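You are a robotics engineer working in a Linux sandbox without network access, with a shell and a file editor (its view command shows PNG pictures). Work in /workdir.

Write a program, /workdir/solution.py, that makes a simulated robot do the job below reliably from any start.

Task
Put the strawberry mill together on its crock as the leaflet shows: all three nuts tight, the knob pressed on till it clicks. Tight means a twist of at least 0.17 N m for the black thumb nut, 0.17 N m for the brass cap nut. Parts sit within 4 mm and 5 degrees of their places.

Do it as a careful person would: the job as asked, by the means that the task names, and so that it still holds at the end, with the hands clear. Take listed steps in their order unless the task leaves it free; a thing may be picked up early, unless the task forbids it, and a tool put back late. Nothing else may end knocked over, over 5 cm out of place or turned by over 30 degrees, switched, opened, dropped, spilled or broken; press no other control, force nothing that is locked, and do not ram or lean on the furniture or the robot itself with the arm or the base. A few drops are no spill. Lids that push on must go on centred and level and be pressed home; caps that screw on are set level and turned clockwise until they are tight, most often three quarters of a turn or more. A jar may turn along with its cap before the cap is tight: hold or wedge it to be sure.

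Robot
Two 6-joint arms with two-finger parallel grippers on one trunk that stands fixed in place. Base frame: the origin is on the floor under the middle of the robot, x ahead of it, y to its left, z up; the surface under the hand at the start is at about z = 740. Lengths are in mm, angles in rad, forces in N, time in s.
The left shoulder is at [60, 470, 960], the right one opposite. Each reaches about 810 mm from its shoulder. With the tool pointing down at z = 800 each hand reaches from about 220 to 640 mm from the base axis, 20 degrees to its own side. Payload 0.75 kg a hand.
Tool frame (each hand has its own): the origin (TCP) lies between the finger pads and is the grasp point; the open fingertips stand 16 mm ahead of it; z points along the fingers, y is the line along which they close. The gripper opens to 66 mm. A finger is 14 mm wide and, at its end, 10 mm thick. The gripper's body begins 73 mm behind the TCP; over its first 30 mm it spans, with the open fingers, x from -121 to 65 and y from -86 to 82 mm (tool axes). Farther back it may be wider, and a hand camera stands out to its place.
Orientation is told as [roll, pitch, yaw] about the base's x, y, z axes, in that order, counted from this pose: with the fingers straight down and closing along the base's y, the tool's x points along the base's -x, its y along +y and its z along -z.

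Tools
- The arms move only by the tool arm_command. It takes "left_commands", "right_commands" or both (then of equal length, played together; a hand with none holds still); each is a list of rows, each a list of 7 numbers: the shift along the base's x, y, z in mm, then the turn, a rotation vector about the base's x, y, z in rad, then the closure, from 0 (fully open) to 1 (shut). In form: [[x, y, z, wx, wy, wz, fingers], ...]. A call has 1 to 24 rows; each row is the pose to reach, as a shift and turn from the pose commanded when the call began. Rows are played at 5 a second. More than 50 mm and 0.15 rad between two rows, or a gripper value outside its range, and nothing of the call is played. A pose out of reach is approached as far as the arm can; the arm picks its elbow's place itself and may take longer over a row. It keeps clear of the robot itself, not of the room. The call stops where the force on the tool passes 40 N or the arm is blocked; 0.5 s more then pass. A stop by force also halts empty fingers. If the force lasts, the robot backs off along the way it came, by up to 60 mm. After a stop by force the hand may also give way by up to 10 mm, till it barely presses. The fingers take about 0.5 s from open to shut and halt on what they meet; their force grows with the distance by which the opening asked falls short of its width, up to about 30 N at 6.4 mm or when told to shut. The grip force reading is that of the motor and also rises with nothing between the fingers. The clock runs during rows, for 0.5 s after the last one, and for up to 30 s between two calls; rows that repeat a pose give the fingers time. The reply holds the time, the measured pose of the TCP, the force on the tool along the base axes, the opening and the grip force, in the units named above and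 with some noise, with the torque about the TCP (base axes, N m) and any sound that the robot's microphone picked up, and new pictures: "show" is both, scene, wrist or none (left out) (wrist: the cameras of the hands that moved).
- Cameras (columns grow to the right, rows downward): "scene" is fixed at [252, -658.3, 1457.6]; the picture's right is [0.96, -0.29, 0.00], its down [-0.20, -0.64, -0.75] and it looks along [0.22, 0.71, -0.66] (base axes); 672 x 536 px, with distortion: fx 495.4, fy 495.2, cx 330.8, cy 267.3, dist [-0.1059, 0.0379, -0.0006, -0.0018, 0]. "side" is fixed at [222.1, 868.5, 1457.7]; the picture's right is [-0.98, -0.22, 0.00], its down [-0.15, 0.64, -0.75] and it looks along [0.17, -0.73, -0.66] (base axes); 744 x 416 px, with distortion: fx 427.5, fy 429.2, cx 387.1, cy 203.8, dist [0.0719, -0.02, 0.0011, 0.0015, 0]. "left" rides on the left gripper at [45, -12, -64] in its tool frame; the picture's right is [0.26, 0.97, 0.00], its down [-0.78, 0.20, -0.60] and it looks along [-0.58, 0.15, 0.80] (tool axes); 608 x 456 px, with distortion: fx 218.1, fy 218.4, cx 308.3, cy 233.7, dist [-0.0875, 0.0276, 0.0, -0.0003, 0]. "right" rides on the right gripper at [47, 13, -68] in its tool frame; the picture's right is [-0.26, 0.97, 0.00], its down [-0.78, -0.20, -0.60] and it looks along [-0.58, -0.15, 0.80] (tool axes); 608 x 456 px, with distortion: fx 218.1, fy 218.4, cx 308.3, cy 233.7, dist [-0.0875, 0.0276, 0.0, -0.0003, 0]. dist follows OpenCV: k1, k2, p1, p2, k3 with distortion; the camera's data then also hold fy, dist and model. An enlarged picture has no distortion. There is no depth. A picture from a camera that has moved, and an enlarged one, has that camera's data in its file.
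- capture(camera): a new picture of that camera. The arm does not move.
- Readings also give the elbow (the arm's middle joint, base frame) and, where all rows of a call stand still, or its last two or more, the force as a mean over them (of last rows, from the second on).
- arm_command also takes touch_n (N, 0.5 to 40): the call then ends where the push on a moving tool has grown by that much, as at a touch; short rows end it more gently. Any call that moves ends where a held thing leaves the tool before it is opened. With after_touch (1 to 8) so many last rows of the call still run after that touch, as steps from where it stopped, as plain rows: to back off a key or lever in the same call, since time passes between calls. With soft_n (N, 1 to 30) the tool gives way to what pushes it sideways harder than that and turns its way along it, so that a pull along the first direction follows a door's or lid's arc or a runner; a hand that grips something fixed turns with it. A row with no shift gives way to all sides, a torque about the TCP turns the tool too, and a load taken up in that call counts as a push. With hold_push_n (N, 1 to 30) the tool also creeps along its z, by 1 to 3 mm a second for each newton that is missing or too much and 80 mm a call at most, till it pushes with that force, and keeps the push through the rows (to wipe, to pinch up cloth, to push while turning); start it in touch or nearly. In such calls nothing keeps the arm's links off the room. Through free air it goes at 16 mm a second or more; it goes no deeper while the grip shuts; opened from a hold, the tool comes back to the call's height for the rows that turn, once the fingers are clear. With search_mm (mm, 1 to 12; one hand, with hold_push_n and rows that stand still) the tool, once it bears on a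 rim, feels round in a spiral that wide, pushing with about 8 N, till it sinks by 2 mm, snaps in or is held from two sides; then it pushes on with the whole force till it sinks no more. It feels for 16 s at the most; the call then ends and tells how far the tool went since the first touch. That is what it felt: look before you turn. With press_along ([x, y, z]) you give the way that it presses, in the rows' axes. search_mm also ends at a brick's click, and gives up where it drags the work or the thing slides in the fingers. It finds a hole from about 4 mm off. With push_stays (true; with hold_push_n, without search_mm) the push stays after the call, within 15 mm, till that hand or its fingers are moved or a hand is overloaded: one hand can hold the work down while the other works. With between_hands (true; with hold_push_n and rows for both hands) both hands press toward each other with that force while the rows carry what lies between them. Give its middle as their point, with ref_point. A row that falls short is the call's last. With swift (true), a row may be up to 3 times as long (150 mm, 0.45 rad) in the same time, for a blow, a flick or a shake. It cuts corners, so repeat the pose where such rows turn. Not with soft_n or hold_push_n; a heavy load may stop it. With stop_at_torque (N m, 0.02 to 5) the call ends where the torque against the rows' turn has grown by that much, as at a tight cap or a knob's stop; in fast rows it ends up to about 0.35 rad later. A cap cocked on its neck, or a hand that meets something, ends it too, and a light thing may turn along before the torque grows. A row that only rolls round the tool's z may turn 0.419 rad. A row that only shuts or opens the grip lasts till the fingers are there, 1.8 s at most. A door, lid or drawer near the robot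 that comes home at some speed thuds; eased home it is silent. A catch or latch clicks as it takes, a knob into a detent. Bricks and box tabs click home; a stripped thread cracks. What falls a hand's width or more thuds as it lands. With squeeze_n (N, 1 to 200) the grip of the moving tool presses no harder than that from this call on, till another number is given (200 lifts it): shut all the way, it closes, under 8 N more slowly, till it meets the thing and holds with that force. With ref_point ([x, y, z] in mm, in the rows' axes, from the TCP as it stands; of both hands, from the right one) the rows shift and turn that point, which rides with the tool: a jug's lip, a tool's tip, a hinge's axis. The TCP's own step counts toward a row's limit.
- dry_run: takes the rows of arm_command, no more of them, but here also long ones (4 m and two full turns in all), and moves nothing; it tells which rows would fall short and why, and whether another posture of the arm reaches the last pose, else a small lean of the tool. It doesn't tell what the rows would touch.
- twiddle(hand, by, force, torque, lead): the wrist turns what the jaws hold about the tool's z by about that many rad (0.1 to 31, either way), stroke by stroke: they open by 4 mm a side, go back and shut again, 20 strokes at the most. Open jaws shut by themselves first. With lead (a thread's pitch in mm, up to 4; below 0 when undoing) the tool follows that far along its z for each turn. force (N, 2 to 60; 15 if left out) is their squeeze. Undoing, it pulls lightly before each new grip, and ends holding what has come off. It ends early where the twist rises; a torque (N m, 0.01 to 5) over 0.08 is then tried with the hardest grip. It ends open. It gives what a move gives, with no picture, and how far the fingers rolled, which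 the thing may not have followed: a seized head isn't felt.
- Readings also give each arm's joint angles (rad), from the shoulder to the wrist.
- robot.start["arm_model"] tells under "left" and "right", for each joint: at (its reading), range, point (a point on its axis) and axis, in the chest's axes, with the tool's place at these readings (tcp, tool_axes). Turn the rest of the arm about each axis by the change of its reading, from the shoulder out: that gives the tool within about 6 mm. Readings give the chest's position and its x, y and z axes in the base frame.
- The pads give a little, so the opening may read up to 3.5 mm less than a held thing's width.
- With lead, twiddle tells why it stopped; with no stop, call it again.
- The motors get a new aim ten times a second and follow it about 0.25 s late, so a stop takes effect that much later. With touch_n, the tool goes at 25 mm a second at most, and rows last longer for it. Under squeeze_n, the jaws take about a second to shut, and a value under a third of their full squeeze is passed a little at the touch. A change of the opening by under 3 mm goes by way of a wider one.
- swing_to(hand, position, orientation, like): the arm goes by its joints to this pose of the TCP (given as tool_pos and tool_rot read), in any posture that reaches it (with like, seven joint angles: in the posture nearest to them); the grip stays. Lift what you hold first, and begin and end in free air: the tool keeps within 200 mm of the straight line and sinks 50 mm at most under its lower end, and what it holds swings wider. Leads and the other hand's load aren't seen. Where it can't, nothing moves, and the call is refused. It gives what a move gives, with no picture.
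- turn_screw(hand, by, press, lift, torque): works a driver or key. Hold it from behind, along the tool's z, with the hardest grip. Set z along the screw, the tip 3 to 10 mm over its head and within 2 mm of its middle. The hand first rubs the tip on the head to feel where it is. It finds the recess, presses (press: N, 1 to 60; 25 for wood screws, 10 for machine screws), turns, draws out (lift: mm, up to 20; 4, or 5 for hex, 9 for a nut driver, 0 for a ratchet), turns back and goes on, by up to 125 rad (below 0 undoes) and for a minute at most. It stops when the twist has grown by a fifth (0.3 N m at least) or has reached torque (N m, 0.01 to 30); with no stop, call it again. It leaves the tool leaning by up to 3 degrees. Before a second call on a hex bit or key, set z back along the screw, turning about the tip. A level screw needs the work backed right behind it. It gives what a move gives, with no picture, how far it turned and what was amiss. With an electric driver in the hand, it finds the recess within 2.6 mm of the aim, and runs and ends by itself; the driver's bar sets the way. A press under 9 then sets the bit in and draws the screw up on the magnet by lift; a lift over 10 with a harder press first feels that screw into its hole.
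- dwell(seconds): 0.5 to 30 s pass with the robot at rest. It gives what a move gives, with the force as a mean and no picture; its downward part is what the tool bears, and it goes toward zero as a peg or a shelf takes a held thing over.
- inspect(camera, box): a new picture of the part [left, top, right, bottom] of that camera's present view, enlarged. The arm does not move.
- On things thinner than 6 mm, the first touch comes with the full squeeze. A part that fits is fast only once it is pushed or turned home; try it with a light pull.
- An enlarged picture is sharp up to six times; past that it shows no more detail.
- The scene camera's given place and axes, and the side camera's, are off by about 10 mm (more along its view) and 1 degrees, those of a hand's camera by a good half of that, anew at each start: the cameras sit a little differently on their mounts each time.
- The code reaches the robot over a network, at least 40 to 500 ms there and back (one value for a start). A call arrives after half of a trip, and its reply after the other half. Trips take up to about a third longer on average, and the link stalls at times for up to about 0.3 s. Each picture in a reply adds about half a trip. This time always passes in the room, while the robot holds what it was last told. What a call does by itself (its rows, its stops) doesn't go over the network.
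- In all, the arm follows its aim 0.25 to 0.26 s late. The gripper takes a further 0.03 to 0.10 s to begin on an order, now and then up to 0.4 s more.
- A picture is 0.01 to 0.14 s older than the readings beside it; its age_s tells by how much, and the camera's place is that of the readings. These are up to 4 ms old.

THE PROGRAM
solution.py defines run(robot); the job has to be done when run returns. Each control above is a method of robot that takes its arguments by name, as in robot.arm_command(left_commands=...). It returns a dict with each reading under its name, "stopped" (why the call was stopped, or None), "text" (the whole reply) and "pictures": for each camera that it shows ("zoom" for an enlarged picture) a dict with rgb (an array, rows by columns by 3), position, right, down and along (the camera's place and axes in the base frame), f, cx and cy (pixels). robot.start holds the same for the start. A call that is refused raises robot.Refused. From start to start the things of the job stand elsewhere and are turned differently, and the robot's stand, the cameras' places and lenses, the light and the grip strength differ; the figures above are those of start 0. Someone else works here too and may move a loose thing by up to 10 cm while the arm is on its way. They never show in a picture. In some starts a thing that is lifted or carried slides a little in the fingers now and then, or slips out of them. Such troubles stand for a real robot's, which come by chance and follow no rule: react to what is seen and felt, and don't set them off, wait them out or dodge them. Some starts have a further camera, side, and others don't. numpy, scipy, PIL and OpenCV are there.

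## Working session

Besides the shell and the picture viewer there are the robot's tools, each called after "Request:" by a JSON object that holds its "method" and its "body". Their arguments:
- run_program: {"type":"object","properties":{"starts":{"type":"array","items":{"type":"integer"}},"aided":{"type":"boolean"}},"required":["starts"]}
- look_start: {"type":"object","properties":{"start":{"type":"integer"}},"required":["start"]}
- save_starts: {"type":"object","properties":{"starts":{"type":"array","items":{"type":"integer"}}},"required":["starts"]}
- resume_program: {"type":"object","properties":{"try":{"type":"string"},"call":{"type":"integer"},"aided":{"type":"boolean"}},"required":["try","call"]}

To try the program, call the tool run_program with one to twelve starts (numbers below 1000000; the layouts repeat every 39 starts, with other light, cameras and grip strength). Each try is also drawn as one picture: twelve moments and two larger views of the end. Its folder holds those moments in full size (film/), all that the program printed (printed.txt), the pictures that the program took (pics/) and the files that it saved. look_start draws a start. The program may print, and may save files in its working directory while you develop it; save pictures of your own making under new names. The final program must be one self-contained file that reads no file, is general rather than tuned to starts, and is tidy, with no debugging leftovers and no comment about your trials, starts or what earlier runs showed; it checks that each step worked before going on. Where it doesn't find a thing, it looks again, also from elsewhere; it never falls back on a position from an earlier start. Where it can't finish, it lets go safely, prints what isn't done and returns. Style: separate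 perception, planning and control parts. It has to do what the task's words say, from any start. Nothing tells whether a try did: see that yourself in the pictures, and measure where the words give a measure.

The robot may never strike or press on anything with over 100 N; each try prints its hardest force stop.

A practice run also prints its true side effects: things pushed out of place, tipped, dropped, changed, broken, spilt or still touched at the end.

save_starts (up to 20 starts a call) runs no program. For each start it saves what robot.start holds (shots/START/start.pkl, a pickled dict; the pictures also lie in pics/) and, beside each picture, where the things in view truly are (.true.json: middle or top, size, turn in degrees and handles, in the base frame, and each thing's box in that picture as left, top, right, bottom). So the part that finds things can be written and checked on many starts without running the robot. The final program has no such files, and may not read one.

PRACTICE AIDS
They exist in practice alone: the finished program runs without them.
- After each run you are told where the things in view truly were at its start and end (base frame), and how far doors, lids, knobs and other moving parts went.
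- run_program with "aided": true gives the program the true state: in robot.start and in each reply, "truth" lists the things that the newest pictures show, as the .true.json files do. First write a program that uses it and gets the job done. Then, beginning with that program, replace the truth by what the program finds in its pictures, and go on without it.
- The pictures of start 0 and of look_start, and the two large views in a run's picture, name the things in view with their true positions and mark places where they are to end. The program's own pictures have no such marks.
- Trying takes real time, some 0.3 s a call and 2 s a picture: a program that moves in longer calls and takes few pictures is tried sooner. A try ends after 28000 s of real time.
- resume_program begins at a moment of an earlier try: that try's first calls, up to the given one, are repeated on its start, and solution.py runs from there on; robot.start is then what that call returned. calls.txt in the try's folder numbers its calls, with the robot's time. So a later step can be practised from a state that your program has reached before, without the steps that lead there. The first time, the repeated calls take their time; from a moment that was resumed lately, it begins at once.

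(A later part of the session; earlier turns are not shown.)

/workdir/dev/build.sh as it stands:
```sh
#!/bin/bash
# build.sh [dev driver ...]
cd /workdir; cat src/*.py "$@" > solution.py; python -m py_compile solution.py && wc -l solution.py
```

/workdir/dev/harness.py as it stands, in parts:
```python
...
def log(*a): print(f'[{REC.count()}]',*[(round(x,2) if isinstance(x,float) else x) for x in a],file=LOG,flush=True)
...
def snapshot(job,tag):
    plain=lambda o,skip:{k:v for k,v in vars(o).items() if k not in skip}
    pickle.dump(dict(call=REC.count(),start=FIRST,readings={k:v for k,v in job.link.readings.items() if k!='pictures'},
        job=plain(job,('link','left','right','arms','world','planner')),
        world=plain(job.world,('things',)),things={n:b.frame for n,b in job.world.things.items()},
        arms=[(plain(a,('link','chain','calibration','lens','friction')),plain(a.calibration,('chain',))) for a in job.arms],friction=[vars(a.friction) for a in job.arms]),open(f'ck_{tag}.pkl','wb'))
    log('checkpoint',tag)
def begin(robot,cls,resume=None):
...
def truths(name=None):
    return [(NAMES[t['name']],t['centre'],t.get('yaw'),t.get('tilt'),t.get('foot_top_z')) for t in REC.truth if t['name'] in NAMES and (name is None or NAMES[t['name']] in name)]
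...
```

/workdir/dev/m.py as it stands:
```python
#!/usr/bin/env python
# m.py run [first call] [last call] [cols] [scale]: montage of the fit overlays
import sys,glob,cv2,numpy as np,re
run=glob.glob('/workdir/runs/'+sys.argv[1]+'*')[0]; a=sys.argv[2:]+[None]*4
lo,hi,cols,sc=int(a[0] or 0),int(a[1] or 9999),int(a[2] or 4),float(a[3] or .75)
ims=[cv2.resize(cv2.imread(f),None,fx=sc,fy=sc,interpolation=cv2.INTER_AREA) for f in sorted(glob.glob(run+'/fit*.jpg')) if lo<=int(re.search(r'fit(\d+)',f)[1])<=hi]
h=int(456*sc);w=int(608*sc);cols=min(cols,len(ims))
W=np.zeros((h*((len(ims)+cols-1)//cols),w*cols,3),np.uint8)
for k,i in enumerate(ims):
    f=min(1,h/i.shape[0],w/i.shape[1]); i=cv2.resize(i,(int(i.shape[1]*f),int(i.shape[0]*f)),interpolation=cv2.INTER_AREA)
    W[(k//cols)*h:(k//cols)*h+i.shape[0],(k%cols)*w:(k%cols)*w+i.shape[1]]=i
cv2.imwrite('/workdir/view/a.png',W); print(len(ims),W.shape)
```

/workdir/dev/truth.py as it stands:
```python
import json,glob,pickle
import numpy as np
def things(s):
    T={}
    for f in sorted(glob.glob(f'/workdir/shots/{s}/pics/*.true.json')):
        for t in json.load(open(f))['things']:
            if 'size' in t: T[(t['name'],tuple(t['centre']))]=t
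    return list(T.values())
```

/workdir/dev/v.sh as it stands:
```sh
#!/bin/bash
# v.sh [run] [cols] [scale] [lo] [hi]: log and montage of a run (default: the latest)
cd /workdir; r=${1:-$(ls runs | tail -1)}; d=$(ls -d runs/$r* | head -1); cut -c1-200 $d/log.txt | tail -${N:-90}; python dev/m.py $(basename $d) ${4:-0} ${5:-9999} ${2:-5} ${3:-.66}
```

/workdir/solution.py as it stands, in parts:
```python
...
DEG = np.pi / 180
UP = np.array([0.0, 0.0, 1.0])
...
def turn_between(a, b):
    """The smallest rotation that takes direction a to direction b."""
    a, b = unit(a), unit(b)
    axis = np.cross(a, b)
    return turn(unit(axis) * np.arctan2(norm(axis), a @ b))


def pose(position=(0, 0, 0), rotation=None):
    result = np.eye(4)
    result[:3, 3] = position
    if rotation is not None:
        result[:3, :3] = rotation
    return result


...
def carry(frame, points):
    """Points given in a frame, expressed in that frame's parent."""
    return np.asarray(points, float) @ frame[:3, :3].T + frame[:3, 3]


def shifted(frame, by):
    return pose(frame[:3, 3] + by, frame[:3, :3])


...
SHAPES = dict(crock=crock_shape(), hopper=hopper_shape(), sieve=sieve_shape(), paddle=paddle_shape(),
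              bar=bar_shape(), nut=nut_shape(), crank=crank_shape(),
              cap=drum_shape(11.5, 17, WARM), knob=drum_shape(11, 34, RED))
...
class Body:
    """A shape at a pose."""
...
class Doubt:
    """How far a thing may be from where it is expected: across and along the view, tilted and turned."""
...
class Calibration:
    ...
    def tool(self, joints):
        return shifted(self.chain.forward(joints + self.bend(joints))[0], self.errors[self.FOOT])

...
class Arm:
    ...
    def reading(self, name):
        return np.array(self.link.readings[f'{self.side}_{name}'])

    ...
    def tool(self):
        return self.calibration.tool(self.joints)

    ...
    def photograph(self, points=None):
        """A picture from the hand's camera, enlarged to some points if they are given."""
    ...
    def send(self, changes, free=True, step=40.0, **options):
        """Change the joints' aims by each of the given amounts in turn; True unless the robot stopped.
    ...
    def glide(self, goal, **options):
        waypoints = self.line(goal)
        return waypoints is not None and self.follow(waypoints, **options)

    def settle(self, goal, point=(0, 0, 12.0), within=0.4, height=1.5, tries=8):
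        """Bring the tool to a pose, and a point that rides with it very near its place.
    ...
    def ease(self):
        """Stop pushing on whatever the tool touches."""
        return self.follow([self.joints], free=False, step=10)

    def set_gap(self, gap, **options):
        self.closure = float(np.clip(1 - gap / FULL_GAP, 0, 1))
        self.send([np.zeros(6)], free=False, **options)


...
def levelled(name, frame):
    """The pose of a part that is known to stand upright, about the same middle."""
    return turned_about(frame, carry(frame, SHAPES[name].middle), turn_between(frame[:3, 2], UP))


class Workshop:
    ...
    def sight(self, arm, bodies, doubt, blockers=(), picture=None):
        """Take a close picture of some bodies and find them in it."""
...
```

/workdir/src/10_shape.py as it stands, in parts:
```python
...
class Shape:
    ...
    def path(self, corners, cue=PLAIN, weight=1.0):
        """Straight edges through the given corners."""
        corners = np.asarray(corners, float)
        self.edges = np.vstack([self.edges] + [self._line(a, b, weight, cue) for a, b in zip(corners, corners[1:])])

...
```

Request:
{"method": "resume_program", "body": {"try": "024_start0", "call": 337, "aided": true}}

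```text
start 0: the program ran to its end; ended at 889 s after 152 calls; force stops 0; side effects: bm nut0 is still touched; picture: runs/025_start0/film.png
truly, at the start (base frame, mm): stoneware crock middle [507.0, 45.0, 795.0], turned 165.0 degrees; mill hopper middle [552.0, 467.0, 775.0], turned -95.0 degrees; sieve disc middle [369.0, 451.0, 754.0], turned 96.0 degrees; mill paddle middle [322.0, 53.0, 773.0], turned -3.0 degrees; red bridge bar middle [434.0, -213.0, 759.0], turned -1.0 degrees; mill crank middle [425.0, -318.0, 757.0], turned -93.0 degrees; black thumb nut middle [344.0, -103.0, 747.0], turned -62.0 degrees; black thumb nut middle [404.0, -167.0, 751.0], turned 153.0 degrees; brass cap nut middle [337.0, -21.0, 748.0], turned 6.0 degrees; red crank knob middle [462.0, -93.0, 757.0], turned -96.0 degrees; yellow hopper tray middle [459.0, 405.0, 749.0], turned -84.0 degrees; yellow crank tray middle [433.0, -263.0, 748.0], turned -91.0 degrees
truly, at the end (base frame, mm): stoneware crock middle [441.0, 155.0, 795.0], turned 146.0 degrees; mill hopper middle [441.0, 155.0, 832.0], turned 145.0 degrees; sieve disc middle [439.0, 155.0, 814.0], turned 69.0 degrees; mill paddle middle [439.0, 156.0, 840.0], turned 19.0 degrees; red bridge bar middle [440.0, 156.0, 852.0], turned 145.0 degrees; mill crank middle [425.0, -318.0, 757.0], turned -93.0 degrees; black thumb nut middle [370.0, 204.0, 863.0], turned 80.0 degrees; black thumb nut middle [404.0, -167.0, 751.0], turned 153.0 degrees; brass cap nut middle [337.0, -21.0, 748.0], turned 6.0 degrees; red crank knob middle [462.0, -93.0, 757.0], turned -96.0 degrees; yellow hopper tray middle [459.0, 405.0, 749.0], turned -84.0 degrees; yellow crank tray middle [433.0, -263.0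, 748.0], turned -91.0 degrees; mill leaflet middle [779.0, 7.0, 873.0], turned -91.0 degrees
```

```bash
cd /workdir; N=150 dev/v.sh 025 5 .5 | grep -v locate | cut -c1-170
```

```text
[337] checkpoint stroke0
[339] roll [-0.6  0.5  5.4] tilt [ 0.1 -0.5] F [-7.  5.  9.] Tz 0.12 24.0 roll -2.8 lead [ 5. 21.  6. -8. -2. -3.]
[341] open [-0.7 -1.7  5.7] tilt [-0.1 -1.1] F [ 0. -2. -0.] Tz 0.05 40.0 roll -2.81 lead [  2.  -1.   2. -14.   2.  13.]
[342] nut [ 0.  -0.2  4.6] [('crock', [442.0, 155.0, 795.0], 146.0, 740.0), ('nut', [369.0, 203.0, 867.0], 160.0, 860.0)]
[345] back [ 2.2 -3.4 19.6] tilt [ 0.7 -0.5] F [ 0.  0. -1.] Tz -0.11 40.0 roll 2.79 lead [ 0. -4.  3. -0. -2. 10.]
[346] nut [0.3 0.1 4.5] [('crock', [442.0, 155.0, 795.0], 146.0, 740.0), ('nut', [369.0, 203.0, 867.0], 160.0, 860.0)]
[348] settled [ 0.3  0.7 11.5] tilt [-0.4  0.5] F [-4.  5. -2.] Tz 0.14 40.0 roll 2.79 lead [ 0.  0.  0. -1. -0. -6.]
[349] shut [ 0.5  0.7 11.7] tilt [-0.4  0.5] F [-3.  3.  0.] Tz 0.13 23.7 roll 2.78 lead [ 0.  0.  1. -1. -1. -3.]
[349] checkpoint stroke1
[350] roll [ 1.5  0.7 11.7] tilt [-0.2  0.5] F [-2.  2. -1.] Tz 0.17 23.7 roll 2.1 lead [  0.  -0.   2.   2.   2. -12.]
[351] roll [ 2.6 -0.  11.7] tilt [0.1 0.5] F [ 1. -0.  0.] Tz 0.2 23.7 roll 1.41 lead [ -0.  -2.   4.   5.   4. -15.]
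[352] roll [ 3.1 -0.6 11.6] tilt [0.2 0.3] F [ 2. -1. -1.] Tz 0.12 23.7 roll 0.73 lead [ -0.  -2.   4.   4.   8. -14.]
[353] roll [ 2.9 -0.7 11.1] tilt [0.4 0.1] F [ 3. -4. -0.] Tz 0.19 23.7 roll 0.04 lead [ -1.   0.  -1.   4.  15. -16.]
[354] roll [ 1.8 -1.1 11. ] tilt [0.1 0.1] F [ 0. -1.  1.] Tz 0.16 23.7 roll -0.65 lead [ -1.  -0.  -0.   0.  11. -13.]
[355] roll [ 0.9 -1.3 11.2] tilt [-0.1  0. ] F [ 1. -3.  0.] Tz 0.18 23.7 roll -1.34 lead [ -2.   1.  -2.  -3.  10. -10.]
[356] roll [ 0.6 -0.9 11.3] tilt [-0.3  0.2] F [-3.  1.  0.] Tz 0.16 23.7 roll -2.03 lead [-1. -1.  1. -3.  4. -2.]
[357] roll [ 0.6 -1.1 11.3] tilt [-0.4  0.1] F [-2.  0. -0.] Tz 0.14 23.7 roll -2.72 lead [-1. -0.  1. -5.  6. -9.]
[359] open [ 0.1 -2.1 11.3] tilt [-0.5 -0.2] F [-3.  1. -0.] Tz 0.08 39.8 roll -2.73 lead [-0.  1. -1. -5.  2.  0.]
[360] nut [ 0.3 -1.   3. ] [('crock', [442.0, 155.0, 795.0], 146.0, 740.0), ('nut', [369.0, 202.0, 866.0], -156.0, 859.0)]
[363] back [-0.2 -3.5 13.3] tilt [ 0.4 -0.3] F [-0. -0. -2.] Tz -0.06 39.8 roll 2.79 lead [-1. -7.  5. -2.  3.  6.]
[364] nut [ 1.  -0.6  3.5] [('crock', [442.0, 155.0, 795.0], 146.0, 740.0), ('nut', [369.0, 202.0, 866.0], -156.0, 859.0)]
[372] settled [ 1.2 -1.7 11.2] tilt [-0.6  0.1] F [-3.  3. -2.] Tz 0.04 39.8 roll 2.78 lead [ 0. -0.  0. -5.  5.  7.]
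[373] shut [ 1.  -1.  11.4] tilt [-0.5  0.5] F [-5.  4. -1.] Tz 0.11 24.0 roll 2.79 lead [-2. -0.  1.  1.  1. -6.]
[373] checkpoint stroke2
[374] roll [ 2.2 -0.3 11.8] tilt [-0.3  0.7] F [-2.  3.  0.] Tz 0.15 24.0 roll 2.11 lead [ -1.  -2.   5.   7.  -3. -20.]
[375] roll [ 3.1 -1.  11.7] tilt [-0.1  0.5] F [ 0. -1.  0.] Tz 0.19 24.0 roll 1.43 lead [ -1.  -1.   4.   6.   3. -17.]
[376] roll [ 3.6 -1.5 11.1] tilt [0.1 0.4] F [ 3. -2.  1.] Tz 0.17 24.0 roll 0.75 lead [ -2.  -2.   2.   8.  10. -19.]
[377] roll [ 3.5 -1.9 11. ] tilt [0.2 0.2] F [ 3. -2.  1.] Tz 0.16 24.0 roll 0.07 lead [ -2.  -1.   1.   6.  12. -19.]
[378] roll [ 2.9 -2.2 11.1] tilt [-0.  -0.2] F [ 2. -3.  0.] Tz 0.08 24.0 roll -0.63 lead [ 0.  2. -3. -2. 16. -2.]
[379] roll [ 1.6 -1.9 11.2] tilt [-0.3 -0.1] F [-4.  3.  0.] Tz 0.17 24.0 roll -1.32 lead [-0.  2. -3. -5. 11. -6.]
[380] roll [ 0.9 -1.5 11.4] tilt [-0.7 -0. ] F [-4.  3. -0.] Tz 0.11 24.0 roll -2.02 lead [ 1.  1. -1. -8.  5.  1.]
[381] roll [ 1.6 -0.2 11.6] tilt [-0.6  0.4] F [-4.  4.  0.] Tz 0.17 24.0 roll -2.71 lead [  1.   1.   1.   0.   1. -13.]
[383] open [ 1.7 -0.7 11.4] tilt [-0.5  0.3] F [-3.  3. -1.] Tz -0.07 40.0 roll -2.71 lead [-0.  0. -1. -1.  3.  0.]
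[384] nut [ 0.2 -0.3  2.3] [('crock', [442.0, 155.0, 795.0], 146.0, 740.0), ('nut', [369.0, 203.0, 866.0], -112.0, 859.0)]
[387] back [-1.5 -2.6 13. ] tilt [ 0.3 -0.1] F [-2.  1. -1.] Tz -0.15 40.0 roll 2.79 lead [-3. -5.  3. -1. -1. 10.]
[388] nut [0.8 0.1 2.8] [('crock', [442.0, 155.0, 795.0], 146.0, 740.0), ('nut', [369.0, 203.0, 866.0], -112.0, 859.0)]
[396] settled [ 0.7 -1.8  9.4] tilt [ 0.1 -0.3] F [ 6. -6. -2.] Tz -0.14 40.0 roll 2.78 lead [ -7. -12.   8.   0.   3.   6.]
[397] shut [ 1.  -1.4  9.2] tilt [ 0.2 -0.3] F [ 4. -3.  1.] Tz -0.12 23.9 roll 2.78 lead [ -7. -12.   7.   2.   4.   4.]
[397] checkpoint stroke3
[398] roll [ 0.8 -0.1  9.1] tilt [ 0.1 -0.1] F [ 2. -2.  0.] Tz 0.18 23.9 roll 2.09 lead [ -5. -12.   6.   3.   1. -11.]
[399] roll [1.2 0.4 9. ] tilt [ 0.4 -0.1] F [ 6. -5. -1.] Tz 0.14 23.9 roll 1.42 lead [ -5. -10.   3.   7.   6. -21.]
[400] roll [0.9 0.6 9.1] tilt [ 0.5 -0.2] F [ 4. -4. -0.] Tz 0.14 23.9 roll 0.73 lead [ -6.  -6.  -2.   7.  10. -16.]
[401] roll [0.6 0.3 9. ] tilt [ 0.4 -0.4] F [ 4. -4.  1.] Tz 0.18 23.9 roll 0.05 lead [ -5.  -6.  -4.   3.  13. -19.]
[402] roll [0.5 0.5 9.3] tilt [ 0.4 -0.7] F [-1.  1. -1.] Tz 0.17 23.9 roll -0.64 lead [ -3.  -4.  -6.  -1.  14. -14.]
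[403] roll [0.2 0.3 9.5] tilt [ 0.2 -0.8] F [ 1. -1. -0.] Tz 0.15 23.9 roll -1.33 lead [-2. -3. -6. -5. 13. -4.]
[404] roll [0.6 0.4 9.8] tilt [ 0.2 -0.7] F [ 2. -2. -0.] Tz 0.19 23.9 roll -2.03 lead [-1. -4. -3. -4. 11. -4.]
[405] roll [ 0.6  0.5 10.2] tilt [ 0.2 -0.7] F [-1.  0.  1.] Tz 0.16 23.9 roll -2.72 lead [-1. -3. -3. -3. 10. -7.]
[407] open [ 0.9  0.  10.3] tilt [ 0.2 -0.8] F [-1.  2. -2.] Tz -0.07 39.6 roll -2.72 lead [ 1. -1.  2. -2.  0.  2.]
[408] nut [-0.7  0.5  1.7] [('crock', [441.0, 155.0, 795.0], 146.0, 740.0), ('nut', [368.0, 204.0, 865.0], -66.0, 858.0)]
[411] back [ 0.5 -2.6 10.5] tilt [ 0.3 -0. ] F [-3.  4. -0.] Tz -0.1 39.6 roll 2.8 lead [-0.  6.  0.  1.  2.  5.]
[412] nut [-0.7  1.2  1.9] [('crock', [441.0, 155.0, 795.0], 146.0, 740.0), ('nut', [368.0, 204.0, 865.0], -66.0, 858.0)]
[417] settled [-0.3  1.   9.1] tilt [0.1 0.7] F [-4.  4. -0.] Tz -0.12 39.6 roll 2.8 lead [ 0. -1.  1.  3.  2.  3.]
[418] shut [ 0.1 -0.1  9.3] tilt [0.2 0.4] F [-1. -0.  2.] Tz 0.01 23.8 roll 2.8 lead [-0. -0.  2.  1.  6. -1.]
[418] checkpoint stroke4
[419] roll [0.8 0.4 9.3] tilt [0.4 0.5] F [-2.  2. -1.] Tz 0.13 23.8 roll 2.11 lead [ -1.  -0.   2.   6.   6. -12.]
[420] roll [ 1.3 -0.4  9.4] tilt [0.5 0.3] F [ 2. -0.  0.] Tz 0.14 23.8 roll 1.43 lead [ -0.  -1.   3.   3.   9. -12.]
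[421] roll [ 1.3 -0.9  9.3] tilt [0.6 0.2] F [-0.  1. -0.] Tz 0.11 23.8 roll 0.74 lead [-1. -1.  2.  3. 12. -9.]
[422] roll [ 1.  -1.3  9. ] tilt [0.5 0. ] F [ 2. -2.  0.] Tz 0.13 23.8 roll 0.04 lead [-1. -0.  0. -1. 14. -8.]
[423] roll [ 0.5 -1.   8.9] tilt [0.4 0.1] F [ 0. -0. -4.] Tz 0.12 23.8 roll -0.65 lead [-1. -0. -0. -0. 12. -4.]
[424] roll [-0.  -1.2  9. ] tilt [0.2 0. ] F [-1.  0. -1.] Tz 0.11 23.8 roll -1.35 lead [-0. -0.  0. -4. 11. -4.]
[425] roll [-1.  -1.2  8.8] tilt [-0.   0.1] F [-2.  3. -0.] Tz 0.07 23.8 roll -2.04 lead [-1. -0. -0. -6.  8. -5.]
[426] roll [-0.9 -0.6  8.9] tilt [0.  0.2] F [-1.  1.  1.] Tz 0.17 23.8 roll -2.73 lead [ -1.  -0.  -0.  -4.   7. -11.]
[428] open [-0.6 -1.8  9.1] tilt [ 0.1 -0.1] F [ 0. -0.  0.] Tz 0.01 39.8 roll -2.73 lead [ 0.  0.  0. -4.  4. -2.]
[429] nut [-1.1 -0.2  0.7] [('crock', [441.0, 155.0, 795.0], 146.0, 740.0), ('nut', [368.0, 203.0, 864.0], -24.0, 857.0)]
[432] back [ 1.1 -1.5 11.7] tilt [ 0.5 -0.3] F [ 0. -1. -2.] Tz -0.14 39.8 roll 2.8 lead [ -5. -10.   5.  -2.   5.   3.]
[433] nut [-0.8  0.5  0.9] [('crock', [441.0, 155.0, 795.0], 146.0, 740.0), ('nut', [368.0, 203.0, 864.0], -24.0, 857.0)]
[439] settled [-0.8  1.   7.8] tilt [-0.3  0.7] F [-5.  4. -2.] Tz 0.09 39.8 roll 2.8 lead [ 1. -0.  1.  2. -2. -5.]
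[440] shut [-0.7  0.7  8. ] tilt [-0.3  0.6] F [-4.  4.  0.] Tz 0.08 23.8 roll 2.8 lead [ 2. -0.  2. -1. -1. -2.]
[440] checkpoint stroke5
[441] roll [1.  0.5 8.1] tilt [0.1 0.6] F [ 3. -1. -1.] Tz 0.11 23.8 roll 2.11 lead [  1.  -1.   3.   5.   3. -14.]
[442] roll [1.5 0.  8.1] tilt [0.3 0.4] F [-3.  3.  0.] Tz 0.13 23.8 roll 1.42 lead [  2.  -0.   3.   4.   7. -10.]
[443] roll [ 1.6 -0.9  8.3] tilt [0.4 0.3] F [-2.  2.  0.] Tz 0.16 23.8 roll 0.73 lead [  0.  -1.   4.   4.   8. -12.]
[444] roll [ 1.6 -1.3  8.3] tilt [0.4 0.1] F [-1.  1.  0.] Tz 0.11 23.8 roll 0.04 lead [ 1. -0.  3.  2. 11. -5.]
[445] roll [ 0.9 -1.5  7.7] tilt [0.2 0. ] F [ 2. -0.  0.] Tz 0.15 23.8 roll -0.65 lead [ 1. -1.  2. -1. 11. -9.]
[446] roll [ 0.4 -1.6  7.8] tilt [0.1 0.1] F [ 2. -2.  0.] Tz 0.15 23.8 roll -1.34 lead [-1. -0.  1. -0. 10. -8.]
[447] roll [-0.1 -1.   7.6] tilt [-0.1  0.2] F [-2.  2.  0.] Tz 0.19 23.8 roll -2.04 lead [ 1. -0.  1. -3.  7. -6.]
[448] roll [-0.6 -0.5  7.8] tilt [-0.3  0.4] F [-2.  2.  0.] Tz 0.15 23.8 roll -2.73 lead [ 0. -1.  3. -2.  1. -6.]
[450] open [-0.8 -0.8  8. ] tilt [-0.3  0.4] F [-4.  2. -3.] Tz -0.04 40.0 roll -2.73 lead [-1.  0.  0.  0. -1. -1.]
[451] nut [-0.8 -0.8 -0.1] [('crock', [441.0, 155.0, 795.0], 146.0, 740.0), ('nut', [368.0, 203.0, 863.0], 19.0, 856.0)]
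[454] back [-0.1 -1.5  9. ] tilt [ 0.1 -0.3] F [ 4. -4. -2.] Tz -0.12 40.0 roll 2.79 lead [ -3. -10.   7.  -2.   3.  12.]
[455] nut [-0.1 -0.2 -0. ] [('crock', [441.0, 155.0, 795.0], 146.0, 740.0), ('nut', [368.0, 203.0, 863.0], 19.0, 856.0)]
[463] settled [ 1.2 -1.5  8. ] tilt [0.1 0.2] F [-1.  2. -1.] Tz -0.08 40.0 roll 2.79 lead [-1.  0.  0. -2.  9.  4.]
[464] shut [ 0.4 -0.7  8.5] tilt [-0.2  0.3] F [-4.  4.  1.] Tz 0.01 23.6 roll 2.79 lead [-0.  1.  1. -3.  1.  6.]
[464] checkpoint stroke6
[465] roll [ 1.3 -0.   8.7] tilt [0.1 0.6] F [-3.  3.  0.] Tz 0.16 23.6 roll 2.1 lead [ -1.   0.   3.   4.  -0. -13.]
[466] roll [ 1.6 -0.4  8.8] tilt [0.2 0.5] F [-2.  2. -1.] Tz 0.16 23.6 roll 1.42 lead [ -1.  -0.   4.   4.   1. -16.]
[467] roll [ 2.1 -1.4  8.7] tilt [0.4 0.2] F [ 1. -0. -0.] Tz 0.15 23.7 roll 0.73 lead [ -1.   1.   2.   1.   8. -12.]
[468] roll [ 1.8 -1.7  8.7] tilt [0.2 0.1] F [ 1. -1. -0.] Tz 0.14 23.7 roll 0.04 lead [ -1.   0.   3.  -0.   6. -11.]
[469] roll [ 1.6 -1.7  8.8] tilt [0.2 0.2] F [ 1. -2.  0.] Tz 0.19 23.7 roll -0.65 lead [-1.  0.  4. -1.  5. -6.]
[470] roll [ 1.5 -1.6  8.8] tilt [0.1 0.2] F [ 2. -2. -0.] Tz 0.16 23.7 roll -1.34 lead [-1.  0.  3. -2.  4. -6.]
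[471] roll [ 1.2 -1.5  8.8] tilt [-0.   0.2] F [-1.  0. -1.] Tz 0.22 23.7 roll -2.03 lead [ -0.   0.   4.  -3.   3. -10.]
[472] roll [1.6 0.6 8.5] tilt [-0.3  0.4] F [-4.  5. -1.] Tz 0.28 23.3 roll -2.72 lead [  4.  -1.   4.  -2.  -2. -11.]
[474] open [ 2.1 -0.1  9.1] tilt [-0.2  0.3] F [-5.  5. -1.] Tz -0.06 39.5 roll -2.72 lead [-0.  0.  2. -1.  1.  0.]
[475] nut [ 1.4  0.2 -0.9] [('crock', [441.0, 155.0, 795.0], 146.0, 740.0), ('nut', [370.0, 204.0, 862.0], 80.0, 855.0)]
[478] back [ 1.  -0.5  9.2] tilt [ 0.1 -0.2] F [ 0.  0. -3.] Tz -0.13 39.5 roll 2.79 lead [-1. -8.  5. -0. -1. 11.]
[479] nut [ 1.9  0.8 -0.6] [('crock', [441.0, 155.0, 795.0], 146.0, 740.0), ('nut', [370.0, 204.0, 862.0], 80.0, 855.0)]
[487] settled [3.1 0.3 6.8] tilt [0.1 0.5] F [-2.  2. -2.] Tz 0.11 39.5 roll 2.8 lead [ 0. -0.  1.  4.  6. -7.]
[488] shut [2.4 0.4 7.4] tilt [-0.1  0.7] F [-5.  4.  0.] Tz 0.16 23.6 roll 2.8 lead [-1. -0.  3.  3. -1. -7.]
[488] checkpoint tight
15 (684, 1520, 3)
```

View /workdir/view/a.png

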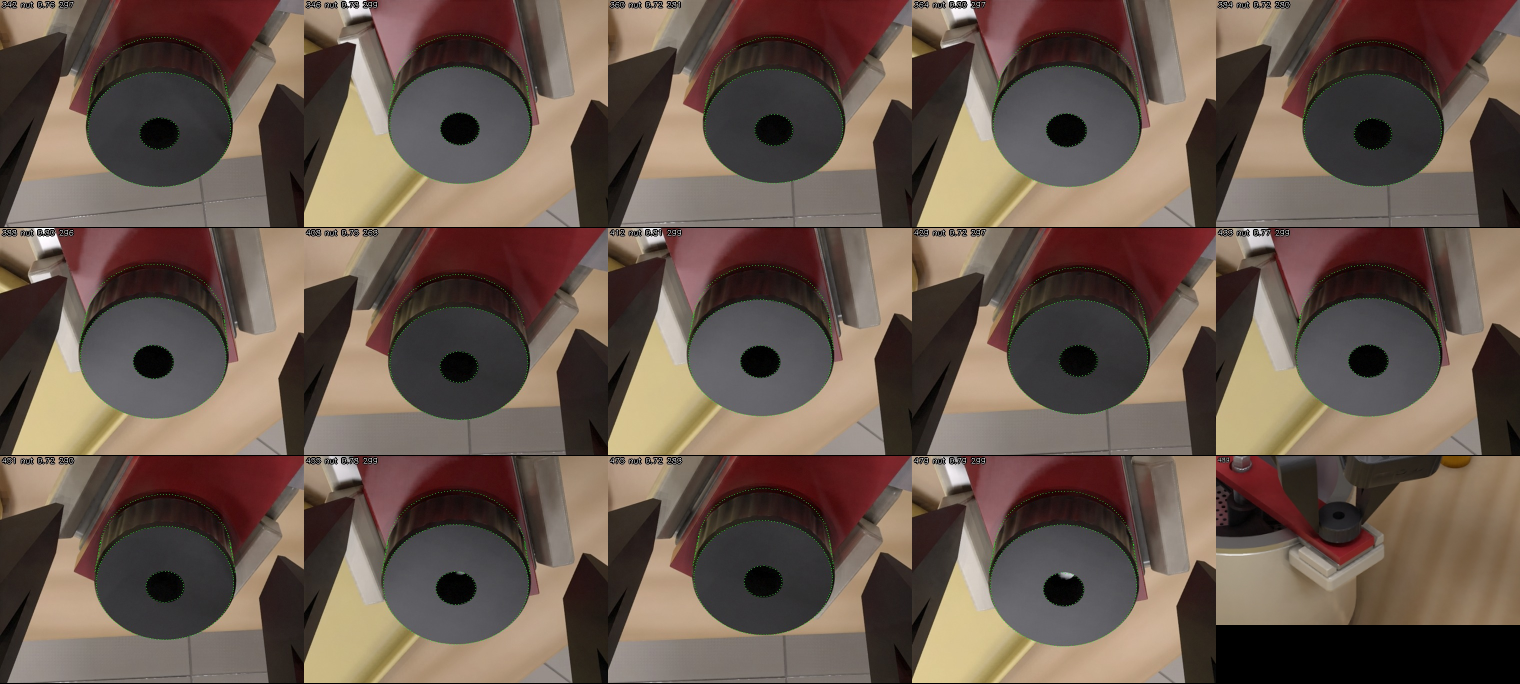

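```bash
cd /workdir; cat > dev/e11.py <<'E'
def main(robot):
    job=begin(robot,Workshop,('025_start0','tight')); W=job.world; A=job.left; goal=job.goal
    def state(s):
        F=carry(A.tool,(0,0,16)); A.photograph(goal[:3,3]+np.array([[25,25,25],[-25,-25,-5],[25,-25,0],[-25,25,0]]))
        log(s,(F-goal[:3,3]).round(1),'F',A.reading('contact_force').round(0),'Tz',A.reading('ft_torque')[2],A.gap,A.reading('finger_force'),'roll',round(A.joints[5]/DEG,1),'lead',round(A.friction.lead[5]*1000),[(t[0][0],t[1][:2],t[2]) for t in truths(['nut','crock','hopper']) if t[4][1]>800])
    def roll(by,**k):
        change=np.zeros(6); change[5]=by; return A.send([change],free=False,**k)
    state('start')
    for k in range(10): roll(-0.03); state('roll')
    for k in range(6): roll(-0.1); state('roll')
    roll(0.06); state('undo')
    A.ease(); A.set_gap(40); state('open')
    nut=levelled('nut',pose(goal[:3,3]+(1.9,.8,0))); fit=job.sight(A,[Body(SHAPES['nut'],nut)],Doubt(15,3,1*DEG)); nut=levelled('nut',fit.move@nut)
    R=turn_between(A.tool[:3,2],-UP)@A.tool[:3,:3]; A.settle(pose(nut[:3,3]+(3+16)*UP,R),within=1,height=1); A.set_gap(0); state('deep')
    for k in range(8): roll(-0.04); state('roll')
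    A.ease(); A.set_gap(40); state('open'); A.glide(shifted(A.tool,40*UP)); snapshot(job,'one')
E
dev/build.sh dev/harness.py dev/help.py dev/e11.py; sed -i 's/^SHAPES\[.stud.\]=stud_shape()//' solution.py
```

```text
1752 solution.py
```

Request:
{"method": "resume_program", "body": {"try": "025_start0", "call": 488, "aided": true}}

```text
start 0: the program ran to its end; ended at 959 s after 69 calls; force stops 0; side effects: none; picture: runs/026_start0/film.png
truly, at the start (base frame, mm): stoneware crock middle [507.0, 45.0, 795.0], turned 165.0 degrees; mill hopper middle [552.0, 467.0, 775.0], turned -95.0 degrees; sieve disc middle [369.0, 451.0, 754.0], turned 96.0 degrees; mill paddle middle [322.0, 53.0, 773.0], turned -3.0 degrees; red bridge bar middle [434.0, -213.0, 759.0], turned -1.0 degrees; mill crank middle [425.0, -318.0, 757.0], turned -93.0 degrees; black thumb nut middle [344.0, -103.0, 747.0], turned -62.0 degrees; black thumb nut middle [404.0, -167.0, 751.0], turned 153.0 degrees; brass cap nut middle [337.0, -21.0, 748.0], turned 6.0 degrees; red crank knob middle [462.0, -93.0, 757.0], turned -96.0 degrees; yellow hopper tray middle [459.0, 405.0, 749.0], turned -84.0 degrees; yellow crank tray middle [433.0, -263.0, 748.0], turned -91.0 degrees
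truly, at the end (base frame, mm): stoneware crock middle [442.0, 146.0, 795.0], turned 136.0 degrees; mill hopper middle [444.0, 144.0, 831.0], turned 136.0 degrees; sieve disc middle [442.0, 144.0, 813.0], turned 59.0 degrees; mill paddle middle [443.0, 145.0, 839.0], turned 9.0 degrees; red bridge bar middle [443.0, 144.0, 852.0], turned 136.0 degrees; mill crank middle [425.0, -318.0, 757.0], turned -93.0 degrees; black thumb nut middle [382.0, 204.0, 862.0], turned 54.0 degrees; black thumb nut middle [404.0, -167.0, 751.0], turned 153.0 degrees; brass cap nut middle [337.0, -21.0, 748.0], turned 6.0 degrees; red crank knob middle [462.0, -93.0, 757.0], turned -96.0 degrees; yellow hopper tray middle [459.0, 405.0, 749.0], turned -84.0 degrees; yellow crank tray middle [433.0, -263.0, 748.0], turned -91.0 degrees; mill leaflet middle [779.0, 7.0, 873.0], turned -91.0 degrees
```

```bash
cd /workdir; cut -c1-230 runs/026_start0/log.txt | sed 's/\.0\b//g'
```

```text
[489] start [1.9 0.3 5.7] F [-3.  1. -0.] Tz 0.07 23.5 30 roll 159.9 lead -7 [('c', [441, 155], 146), ('h', [441, 155], 146), ('n', [370, 204], 82)]
[491] roll [1.8 0.6 6.2] F [-5.  5. -0.] Tz 0.21 23.5 29.6 roll 158.8 lead -22 [('c', [441, 155], 146), ('h', [441, 155], 145), ('n', [370, 204], 81)]
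[493] roll [1.  0.1 6.6] F [-3.  3. -0.] Tz 0.16 23.3 30 roll 156.4 lead -12 [('c', [441, 155], 146), ('h', [440, 155], 146), ('n', [369, 203], 82)]
[495] roll [ 2.3 -0.   6.4] F [-4.  4.  0.] Tz 0.18 23 30.1 roll 155.1 lead -23 [('c', [441, 155], 146), ('h', [441, 155], 146), ('n', [370, 203], 81)]
[497] roll [2.4 0.1 6.6] F [-7.  6.  0.] Tz 0.18 23.1 29.6 roll 153.4 lead -27 [('c', [441, 155], 146), ('h', [441, 155], 145), ('n', [370, 203], 81)]
[499] roll [ 1.9 -0.6  6.7] F [-6.  4. -0.] Tz 0.07 22.7 29.8 roll 151.2 lead -18 [('c', [441, 155], 146), ('h', [441, 154], 146), ('n', [370, 203], 82)]
[501] roll [ 2.  -0.5  6.9] F [-5.  4. -1.] Tz 0.14 22.6 30.2 roll 149.9 lead -30 [('c', [441, 155], 146), ('h', [441, 154], 146), ('n', [370, 203], 82)]
[503] roll [ 2.2 -0.   7.2] F [-5.  4.  1.] Tz 0.23 22.1 30 roll 148.4 lead -35 [('c', [441, 155], 146), ('h', [441, 155], 146), ('n', [370, 203], 82)]
[505] roll [2.7 0.3 7.5] F [-5.  4. -1.] Tz 0.27 22 29.7 roll 146.6 lead -38 [('c', [441, 155], 146), ('h', [441, 155], 145), ('n', [371, 204], 81)]
[507] roll [3.4 0.2 7.3] F [-3.  3.  1.] Tz 0.39 22 30.7 roll 145.1 lead -44 [('c', [441, 155], 146), ('h', [442, 155], 145), ('n', [371, 203], 81)]
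[509] roll [3.4 0.1 7.4] F [ 0. -1.  0.] Tz 0.46 22 29.9 roll 143.4 lead -47 [('c', [441, 155], 146), ('h', [442, 155], 145), ('n', [371, 203], 80)]
[511] roll [4.4 0.6 7.5] F [-1.  2.  0.] Tz 0.51 22 30 roll 137 lead -41 [('c', [441, 155], 145), ('h', [442, 154], 145), ('n', [372, 204], 75)]
[513] roll [6.1 2.2 7.2] F [ 2. -1.  0.] Tz 0.45 22.1 29.8 roll 131.4 lead -48 [('c', [441, 154], 143), ('h', [442, 154], 143), ('n', [374, 206], 70)]
[515] roll [8.  2.6 7.2] F [ 0.  2. -0.] Tz 0.6 22.1 29.6 roll 125.8 lead -56 [('c', [442, 151], 140), ('h', [441, 151], 139), ('n', [376, 206], 65)]
[517] roll [8.4 4.3 7.4] F [ 4. -2.  0.] Tz 0.56 22.1 30.3 roll 119.8 lead -55 [('c', [441, 149], 137), ('h', [439, 150], 137), ('n', [376, 208], 60)]
[519] roll [8.5 4.1 7.4] F [-1.  4.  0.] Tz 0.47 23 29.7 roll 113.7 lead -53 [('c', [441, 149], 136), ('h', [439, 149], 136), ('n', [376, 209], 59)]
[521] roll [8.  3.5 7.4] F [ 3. -0. -0.] Tz 0.43 23.5 30.1 roll 107.8 lead -54 [('c', [441, 149], 136), ('h', [438, 150], 136), ('n', [376, 209], 58)]
[523] undo [7.1 2.9 7.2] F [-1.  4.  1.] Tz -0.22 23.2 29.9 roll 110 lead -29 [('c', [440, 149], 137), ('h', [438, 150], 137), ('n', [375, 208], 59)]
[526] open [ 13.8 -11.5  10.6] F [-5.  5.  0.] Tz 0.05 40.3 0 roll 112.1 lead -39 [('c', [441, 146], 138), ('h', [442, 144], 138), ('n', [379, 202], 59)]
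[527] locate nut 0.76 300 [ 9.2 -1.6 -1.1 -0.5 -0.   0. ] 0.13
[537] deep [11.9 -2.5  2.9] F [ 5. -5.  0.] Tz 0 23.3 29.7 roll 113 lead -17 [('c', [441, 146], 138), ('h', [443, 144], 137), ('n', [380, 202], 59)]
[539] roll [12.8 -1.6  3. ] F [ 4. -4. -1.] Tz 0.5 23.3 30.3 roll 111.8 lead -39 [('c', [442, 146], 137), ('h', [443, 144], 137), ('n', [381, 203], 58)]
[541] roll [13.8 -0.7  3.1] F [ 4. -4. -0.] Tz 0.42 23.3 30.7 roll 109.5 lead -42 [('c', [442, 146], 136), ('h', [443, 144], 136), ('n', [382, 204], 57)]
[543] roll [13.8 -0.2  3.1] F [ 1. -1. -0.] Tz 0.48 23.5 29.6 roll 106.7 lead -36 [('c', [442, 146], 136), ('h', [443, 144], 136), ('n', [382, 204], 56)]
[545] roll [14.3 -0.   3.1] F [ 3. -3.  0.] Tz 0.4 23.8 29.9 roll 104.6 lead -44 [('c', [442, 146], 136), ('h', [443, 144], 136), ('n', [382, 204], 56)]
[547] roll [14.2  0.   3.2] F [ 2. -1. -0.] Tz 0.41 23.9 30 roll 101.9 lead -40 [('c', [442, 146], 136), ('h', [443, 144], 136), ('n', [382, 205], 55)]
[549] roll [14.4  0.1  3.2] F [ 5. -4. -0.] Tz 0.44 23.8 29.6 roll 99.8 lead -45 [('c', [442, 146], 136), ('h', [443, 144], 135), ('n', [382, 205], 55)]
[551] roll [14.2  0.3  3.3] F [ 0.  1. -0.] Tz 0.37 23.9 29.6 roll 97.2 lead -40 [('c', [442, 146], 136), ('h', [443, 144], 135), ('n', [382, 205], 54)]
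[553] roll [14.2  0.4  3.3] F [ 4. -3. -0.] Tz 0.37 23.9 29.7 roll 95.1 lead -45 [('c', [442, 146], 136), ('h', [443, 145], 135), ('n', [382, 205], 54)]
[556] open [17.1 -5.2  5. ] F [-6.  7.  2.] Tz -0.13 39.8 0.1 roll 96.5 lead -24 [('c', [442, 146], 136), ('h', [444, 144], 136), ('n', [382, 204], 55)]
[557] checkpoint one
```

```bash
cd /workdir; cat dev/e4.py | tail -32; cat dev/e5.py dev/e6.py; python - <<'E'
import sys; sys.path.insert(0,'dev')
from truth import things
for s in range(28):
    for t in things(s):
        if t['name']=='mill crank': 
            tr=[u for u in things(s) if u['name']=='yellow crank tray']
            import numpy as np
            rel=''
            if tr:
                a=np.radians(tr[0]['yaw']+90); d=np.array(t['centre'][:2])-tr[0]['centre'][:2]; rel=np.round([d[0]*np.cos(a)+d[1]*np.sin(a),-d[0]*np.sin(a)+d[1]*np.cos(a)]),t['yaw']-tr[0]['yaw']-90
            print(s,t['centre'],t['yaw'],t.get('tilt'),t['foot_top_z'],rel)
E
```

```text
        A.glide(shifted(goal,h*UP)@inverse(A.grip),step=8,free=False); log('down',h,err(A,goal),A.reading('contact_force'))
def main(robot):
    job=begin(robot,Workshop,('009_start0','towed')); W=job.world
    W.put('crock',standing(438,152,740,146*DEG))
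    A,goal,place=fetch(job,'hopper',['crock'],60); snapshot(job,'hopper_above')
    A.settle(shifted(goal,14*UP)@inverse(A.grip),A.grip[:3,3],1); log(err(A,goal))
    job.check_grip(A,Doubt(3,2,2*DEG,2*DEG)); goal=mill_look(job,A,['crock'],Doubt(4,3,1*DEG,2*DEG))@goal
    A.settle(shifted(goal,9*UP)@inverse(A.grip),A.grip[:3,3],0.7); log(err(A,goal))
    lower(job,A,goal,(4,1,-2))
    side_shot('side',goal[:3,3]+[0,0,40],50)
    job.release(A,place.opening); log(truths(['hopper','crock']))
    mill_look(job,A,['hopper'],Doubt(4,3,2*DEG,2*DEG)); mill_look(job,A,['crock'],Doubt(4,3,1*DEG,2*DEG))
    log('rel',difference(np.eye(4),inverse(W.frame('crock'))@W.frame('hopper'),np.zeros(3))*SIX, A.friction.band*1000)
    snapshot(job,'hopper')
    A,goal,place=fetch(job,'sieve',['crock','hopper'],62); snapshot(job,'sieve_above')
    A.settle(shifted(goal,14*UP)@inverse(A.grip),A.grip[:3,3],1); log(err(A,goal))
    job.check_grip(A,Doubt(3,2,2*DEG,2*DEG)); goal=mill_look(job,A,['hopper'],Doubt(4,3,1*DEG,2*DEG))@goal
    A.settle(shifted(goal,8*UP)@inverse(A.grip),A.grip[:3,3],0.7); log(err(A,goal))
    lower(job,A,goal,(3,0,-3))
    job.release(A,place.opening); log(truths(['hopper','sieve']))
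    mill_look(job,A,['hopper'],Doubt(4,3,2*DEG,2*DEG)); mill_look(job,A,['sieve'],Doubt(4,3,1*DEG,2*DEG))
    log('rel',difference(np.eye(4),inverse(W.frame('hopper'))@W.frame('sieve'),np.zeros(3))*SIX, A.friction.band*1000)
    snapshot(job,'sieve')
    A,goal,place=fetch(job,'paddle',['crock','hopper','sieve'],62); snapshot(job,'paddle_above')
    A.settle(shifted(goal,26*UP)@inverse(A.grip),A.grip[:3,3],1); log(err(A,goal))
    job.check_grip(A,Doubt(3,2,2*DEG,2*DEG)); goal=mill_look(job,A,['hopper','sieve'],Doubt(4,3,1*DEG,2*DEG))@goal
    A.settle(shifted(goal,21*UP)@inverse(A.grip),A.grip[:3,3],0.5); log(err(A,goal))
    lower(job,A,goal,(16,11,5,0,-3))
    job.release(A,place.opening); log(truths(['paddle','sieve']))
    mill_look(job,A,['hopper'],Doubt(4,3,2*DEG,2*DEG)); mill_look(job,A,['paddle'],Doubt(4,3,1*DEG,2*DEG))
    log('rel',difference(np.eye(4),inverse(W.frame('hopper'))@W.frame('paddle'),np.zeros(3))*SIX, A.friction.band*1000)
    snapshot(job,'paddle')
exec(open('/workdir/dev/e1.py').read().split('def main')[0])
def trial(job,A,label,g,opening,sway=0,lift=(12,30,50,70)):
    W=job.world; F=W.frame('hopper'); G=F@g.tool; 
    G=turned_about(G,carry(G,(0,0,12)),turn(G[:3,0]*sway))
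    A.set_gap(opening); job.travel(A,shifted(G,40*UP))
    fit=job.sight(A,[W.things['hopper']],Doubt(20,6,2*DEG,12*DEG)); F2=levelled('hopper',fit.move@F); G=F2@inverse(F)@G; W.put('hopper',F2)
    A.settle(G,within=1,height=0.8); e=(difference(A.tool,G,G[:3,3])*SIX).round(1)
    A.set_gap(0); log('==',label,e,A.gap,A.reading('finger_force'))
    T=A.tool
    for h in lift:
        ok=A.glide(shifted(T,h*UP),step=8); p=A.photograph(); log(h,A.gap,truths('hopper'),A.reading('contact_force'),A.reading('ft_torque'))
        if not ok: break
    cv2.imwrite(f'fit{REC.count():04d}_x.jpg',overlay(p,text=label))
    if ok: A.glide(T,step=6)
    A.set_gap(opening); A.glide(shifted(A.tool,40*UP))
def main(robot):
    job=begin(robot,Workshop,('009_start0','towed')); W=job.world; A=job.left
    W.put('crock',standing(438,152,740,146*DEG))
    trial(job,A,'rim6',Grasp((0,-62.85,46),0,0,10,6),30)
    trial(job,A,'rim14',Grasp((0,-62.85,42),0,0,10,7),34)
    trial(job,A,'earwidth',Grasp((76,0,46),0,0,26,8),44)
    trial(job,A,'ear-wall',Grasp((78,0,47),np.pi/2,0,43,6),66)
    trial(job,A,'stud',Grasp((86.2,0,55),np.pi/2,0,6,5),26)
def main(robot):
    job=begin(robot,Workshop,('016_start0','paddle')); W=job.world; W.note_table()
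    for A in job.arms: A.friction=Friction()
    W.put('sieve',W.frame('paddle')@pose((0,0,-3)))
    job.mill=['crock','hopper','sieve','paddle']
    A,goal,place=fetch(job,'bar',36); snapshot(job,'bar_above')
    log(truths())
    A.settle(shifted(goal,28*UP)@inverse(A.grip),A.grip[:3,3],1); log(err(A,goal))
    job.check_grip(A,Doubt(3,2,2*DEG,2*DEG)); goal=mill_look(job,A,['hopper'],Doubt(4,3,1*DEG,2*DEG))@goal
    mill_look(job,A,['paddle'],Doubt(3,2,1*DEG,2*DEG)); log('shaft',carry(inverse(goal)@W.frame('paddle'),(0,0,60)))
    A.settle(shifted(goal,25*UP)@inverse(A.grip),A.grip[:3,3],0.5); log(err(A,goal))
    job.lower(A,goal,3); snapshot(job,'bar_down')
    job.check_grip(A,Doubt(3,2,2*DEG,2*DEG)); log(truths(['bar','hopper','paddle']))
    side_shot('side',goal[:3,3],50); side_shot('scene',goal[:3,3],56)
0 [425.0, -318.0, 757.0] -93.0 0 [744.0, 770.0] (array([ -7., -55.]), -92.0)
1 [545.0, -158.0, 761.0] -117.0 13 [739.0, 782.0] (array([ 40., 147.]), -117.0)
2 [294.0, -183.0, 765.0] 62.0 19 [743.0, 787.0] (array([-150.,  -43.]), 60.0)
3 [473.0, -213.0, 764.0] 1.0 11 [744.0, 784.0] (array([18., 92.]), 1.0)
4 [352.0, -94.0, 753.0] 174.0 0 [740.0, 766.0] (array([-103.,  161.]), 174.0)
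5 [566.0, -295.0, 769.0] 36.0 20 [744.0, 794.0] (array([107., -79.]), 36.0)
6 [491.0, -213.0, 760.0] -160.0 21 [739.0, 780.0] (array([-14., 142.]), -160.0)
7 [640.0, 36.0, 753.0] 135.0 0 [740.0, 766.0] (array([ 85., 291.]), 135.0)
8 [443.0, -450.0, 763.0] -106.0 10 [744.0, 783.0] (array([-112.,  -95.]), -106.0)
9 [412.0, -446.0, 753.0] 6.0 0 [740.0, 766.0] (array([ -88., -149.]), 1.0)
10 [578.0, -186.0, 757.0] 176.0 41 [739.0, 775.0] (array([-19., 137.]), 177.0)
11 [634.0, -59.0, 753.0] 128.0 0 [740.0, 766.0] (array([113., 211.]), 133.0)
12 [470.0, -336.0, 764.0] -104.0 18 [740.0, 789.0] (array([  15., -131.]), -104.0)
13 [339.0, -365.0, 757.0] -164.0 0 [744.0, 770.0] (array([-116.,  -60.]), -164.0)
14 [474.0, -370.0, 757.0] -83.0 0 [744.0, 770.0] (array([-81., -15.]), -83.0)
15 [611.0, -236.0, 762.0] 124.0 20 [738.0, 785.0] (array([177.,  50.]), 126.0)
16 [403.0, -499.0, 753.0] 149.0 0 [740.0, 766.0] (array([-152., -144.]), 149.0)
17 [403.0, -457.0, 761.0] -85.0 12 [740.0, 781.0] (array([-152., -152.]), -85.0)
18 [589.0, -235.0, 767.0] -143.0 17 [744.0, 790.0] (array([154., -37.]), -137.0)
19 [315.0, -369.0, 753.0] -83.0 0 [740.0, 766.0] (array([-176., -115.]), -85.0)
20 [589.0, -222.0, 763.0] 118.0 17 [740.0, 787.0] (array([ 34., 133.]), 118.0)
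21 [432.0, -383.0, 753.0] 170.0 0 [740.0, 766.0] (array([ -23., -178.]), 170.0)
22 [408.0, -253.0, 763.0] 108.0 10 [744.0, 782.0] (array([-27., -32.]), 112.0)
23 [371.0, -371.0, 753.0] 35.0 0 [740.0, 766.0] (array([-134., -166.]), 35.0)
24 [627.0, -57.0, 753.0] 85.0 0 [740.0, 766.0] 
25 [410.0, -437.0, 764.0] 72.0 18 [739.0, 788.0] (array([ -95., -132.]), 72.0)
26 [359.0, -397.0, 765.0] -116.0 16 [743.0, 786.0] (array([-146.,  -92.]), -116.0)
27 [620.0, -81.0, 753.0] 83.0 0 [740.0, 766.0] (array([165., 224.]), 83.0)
```

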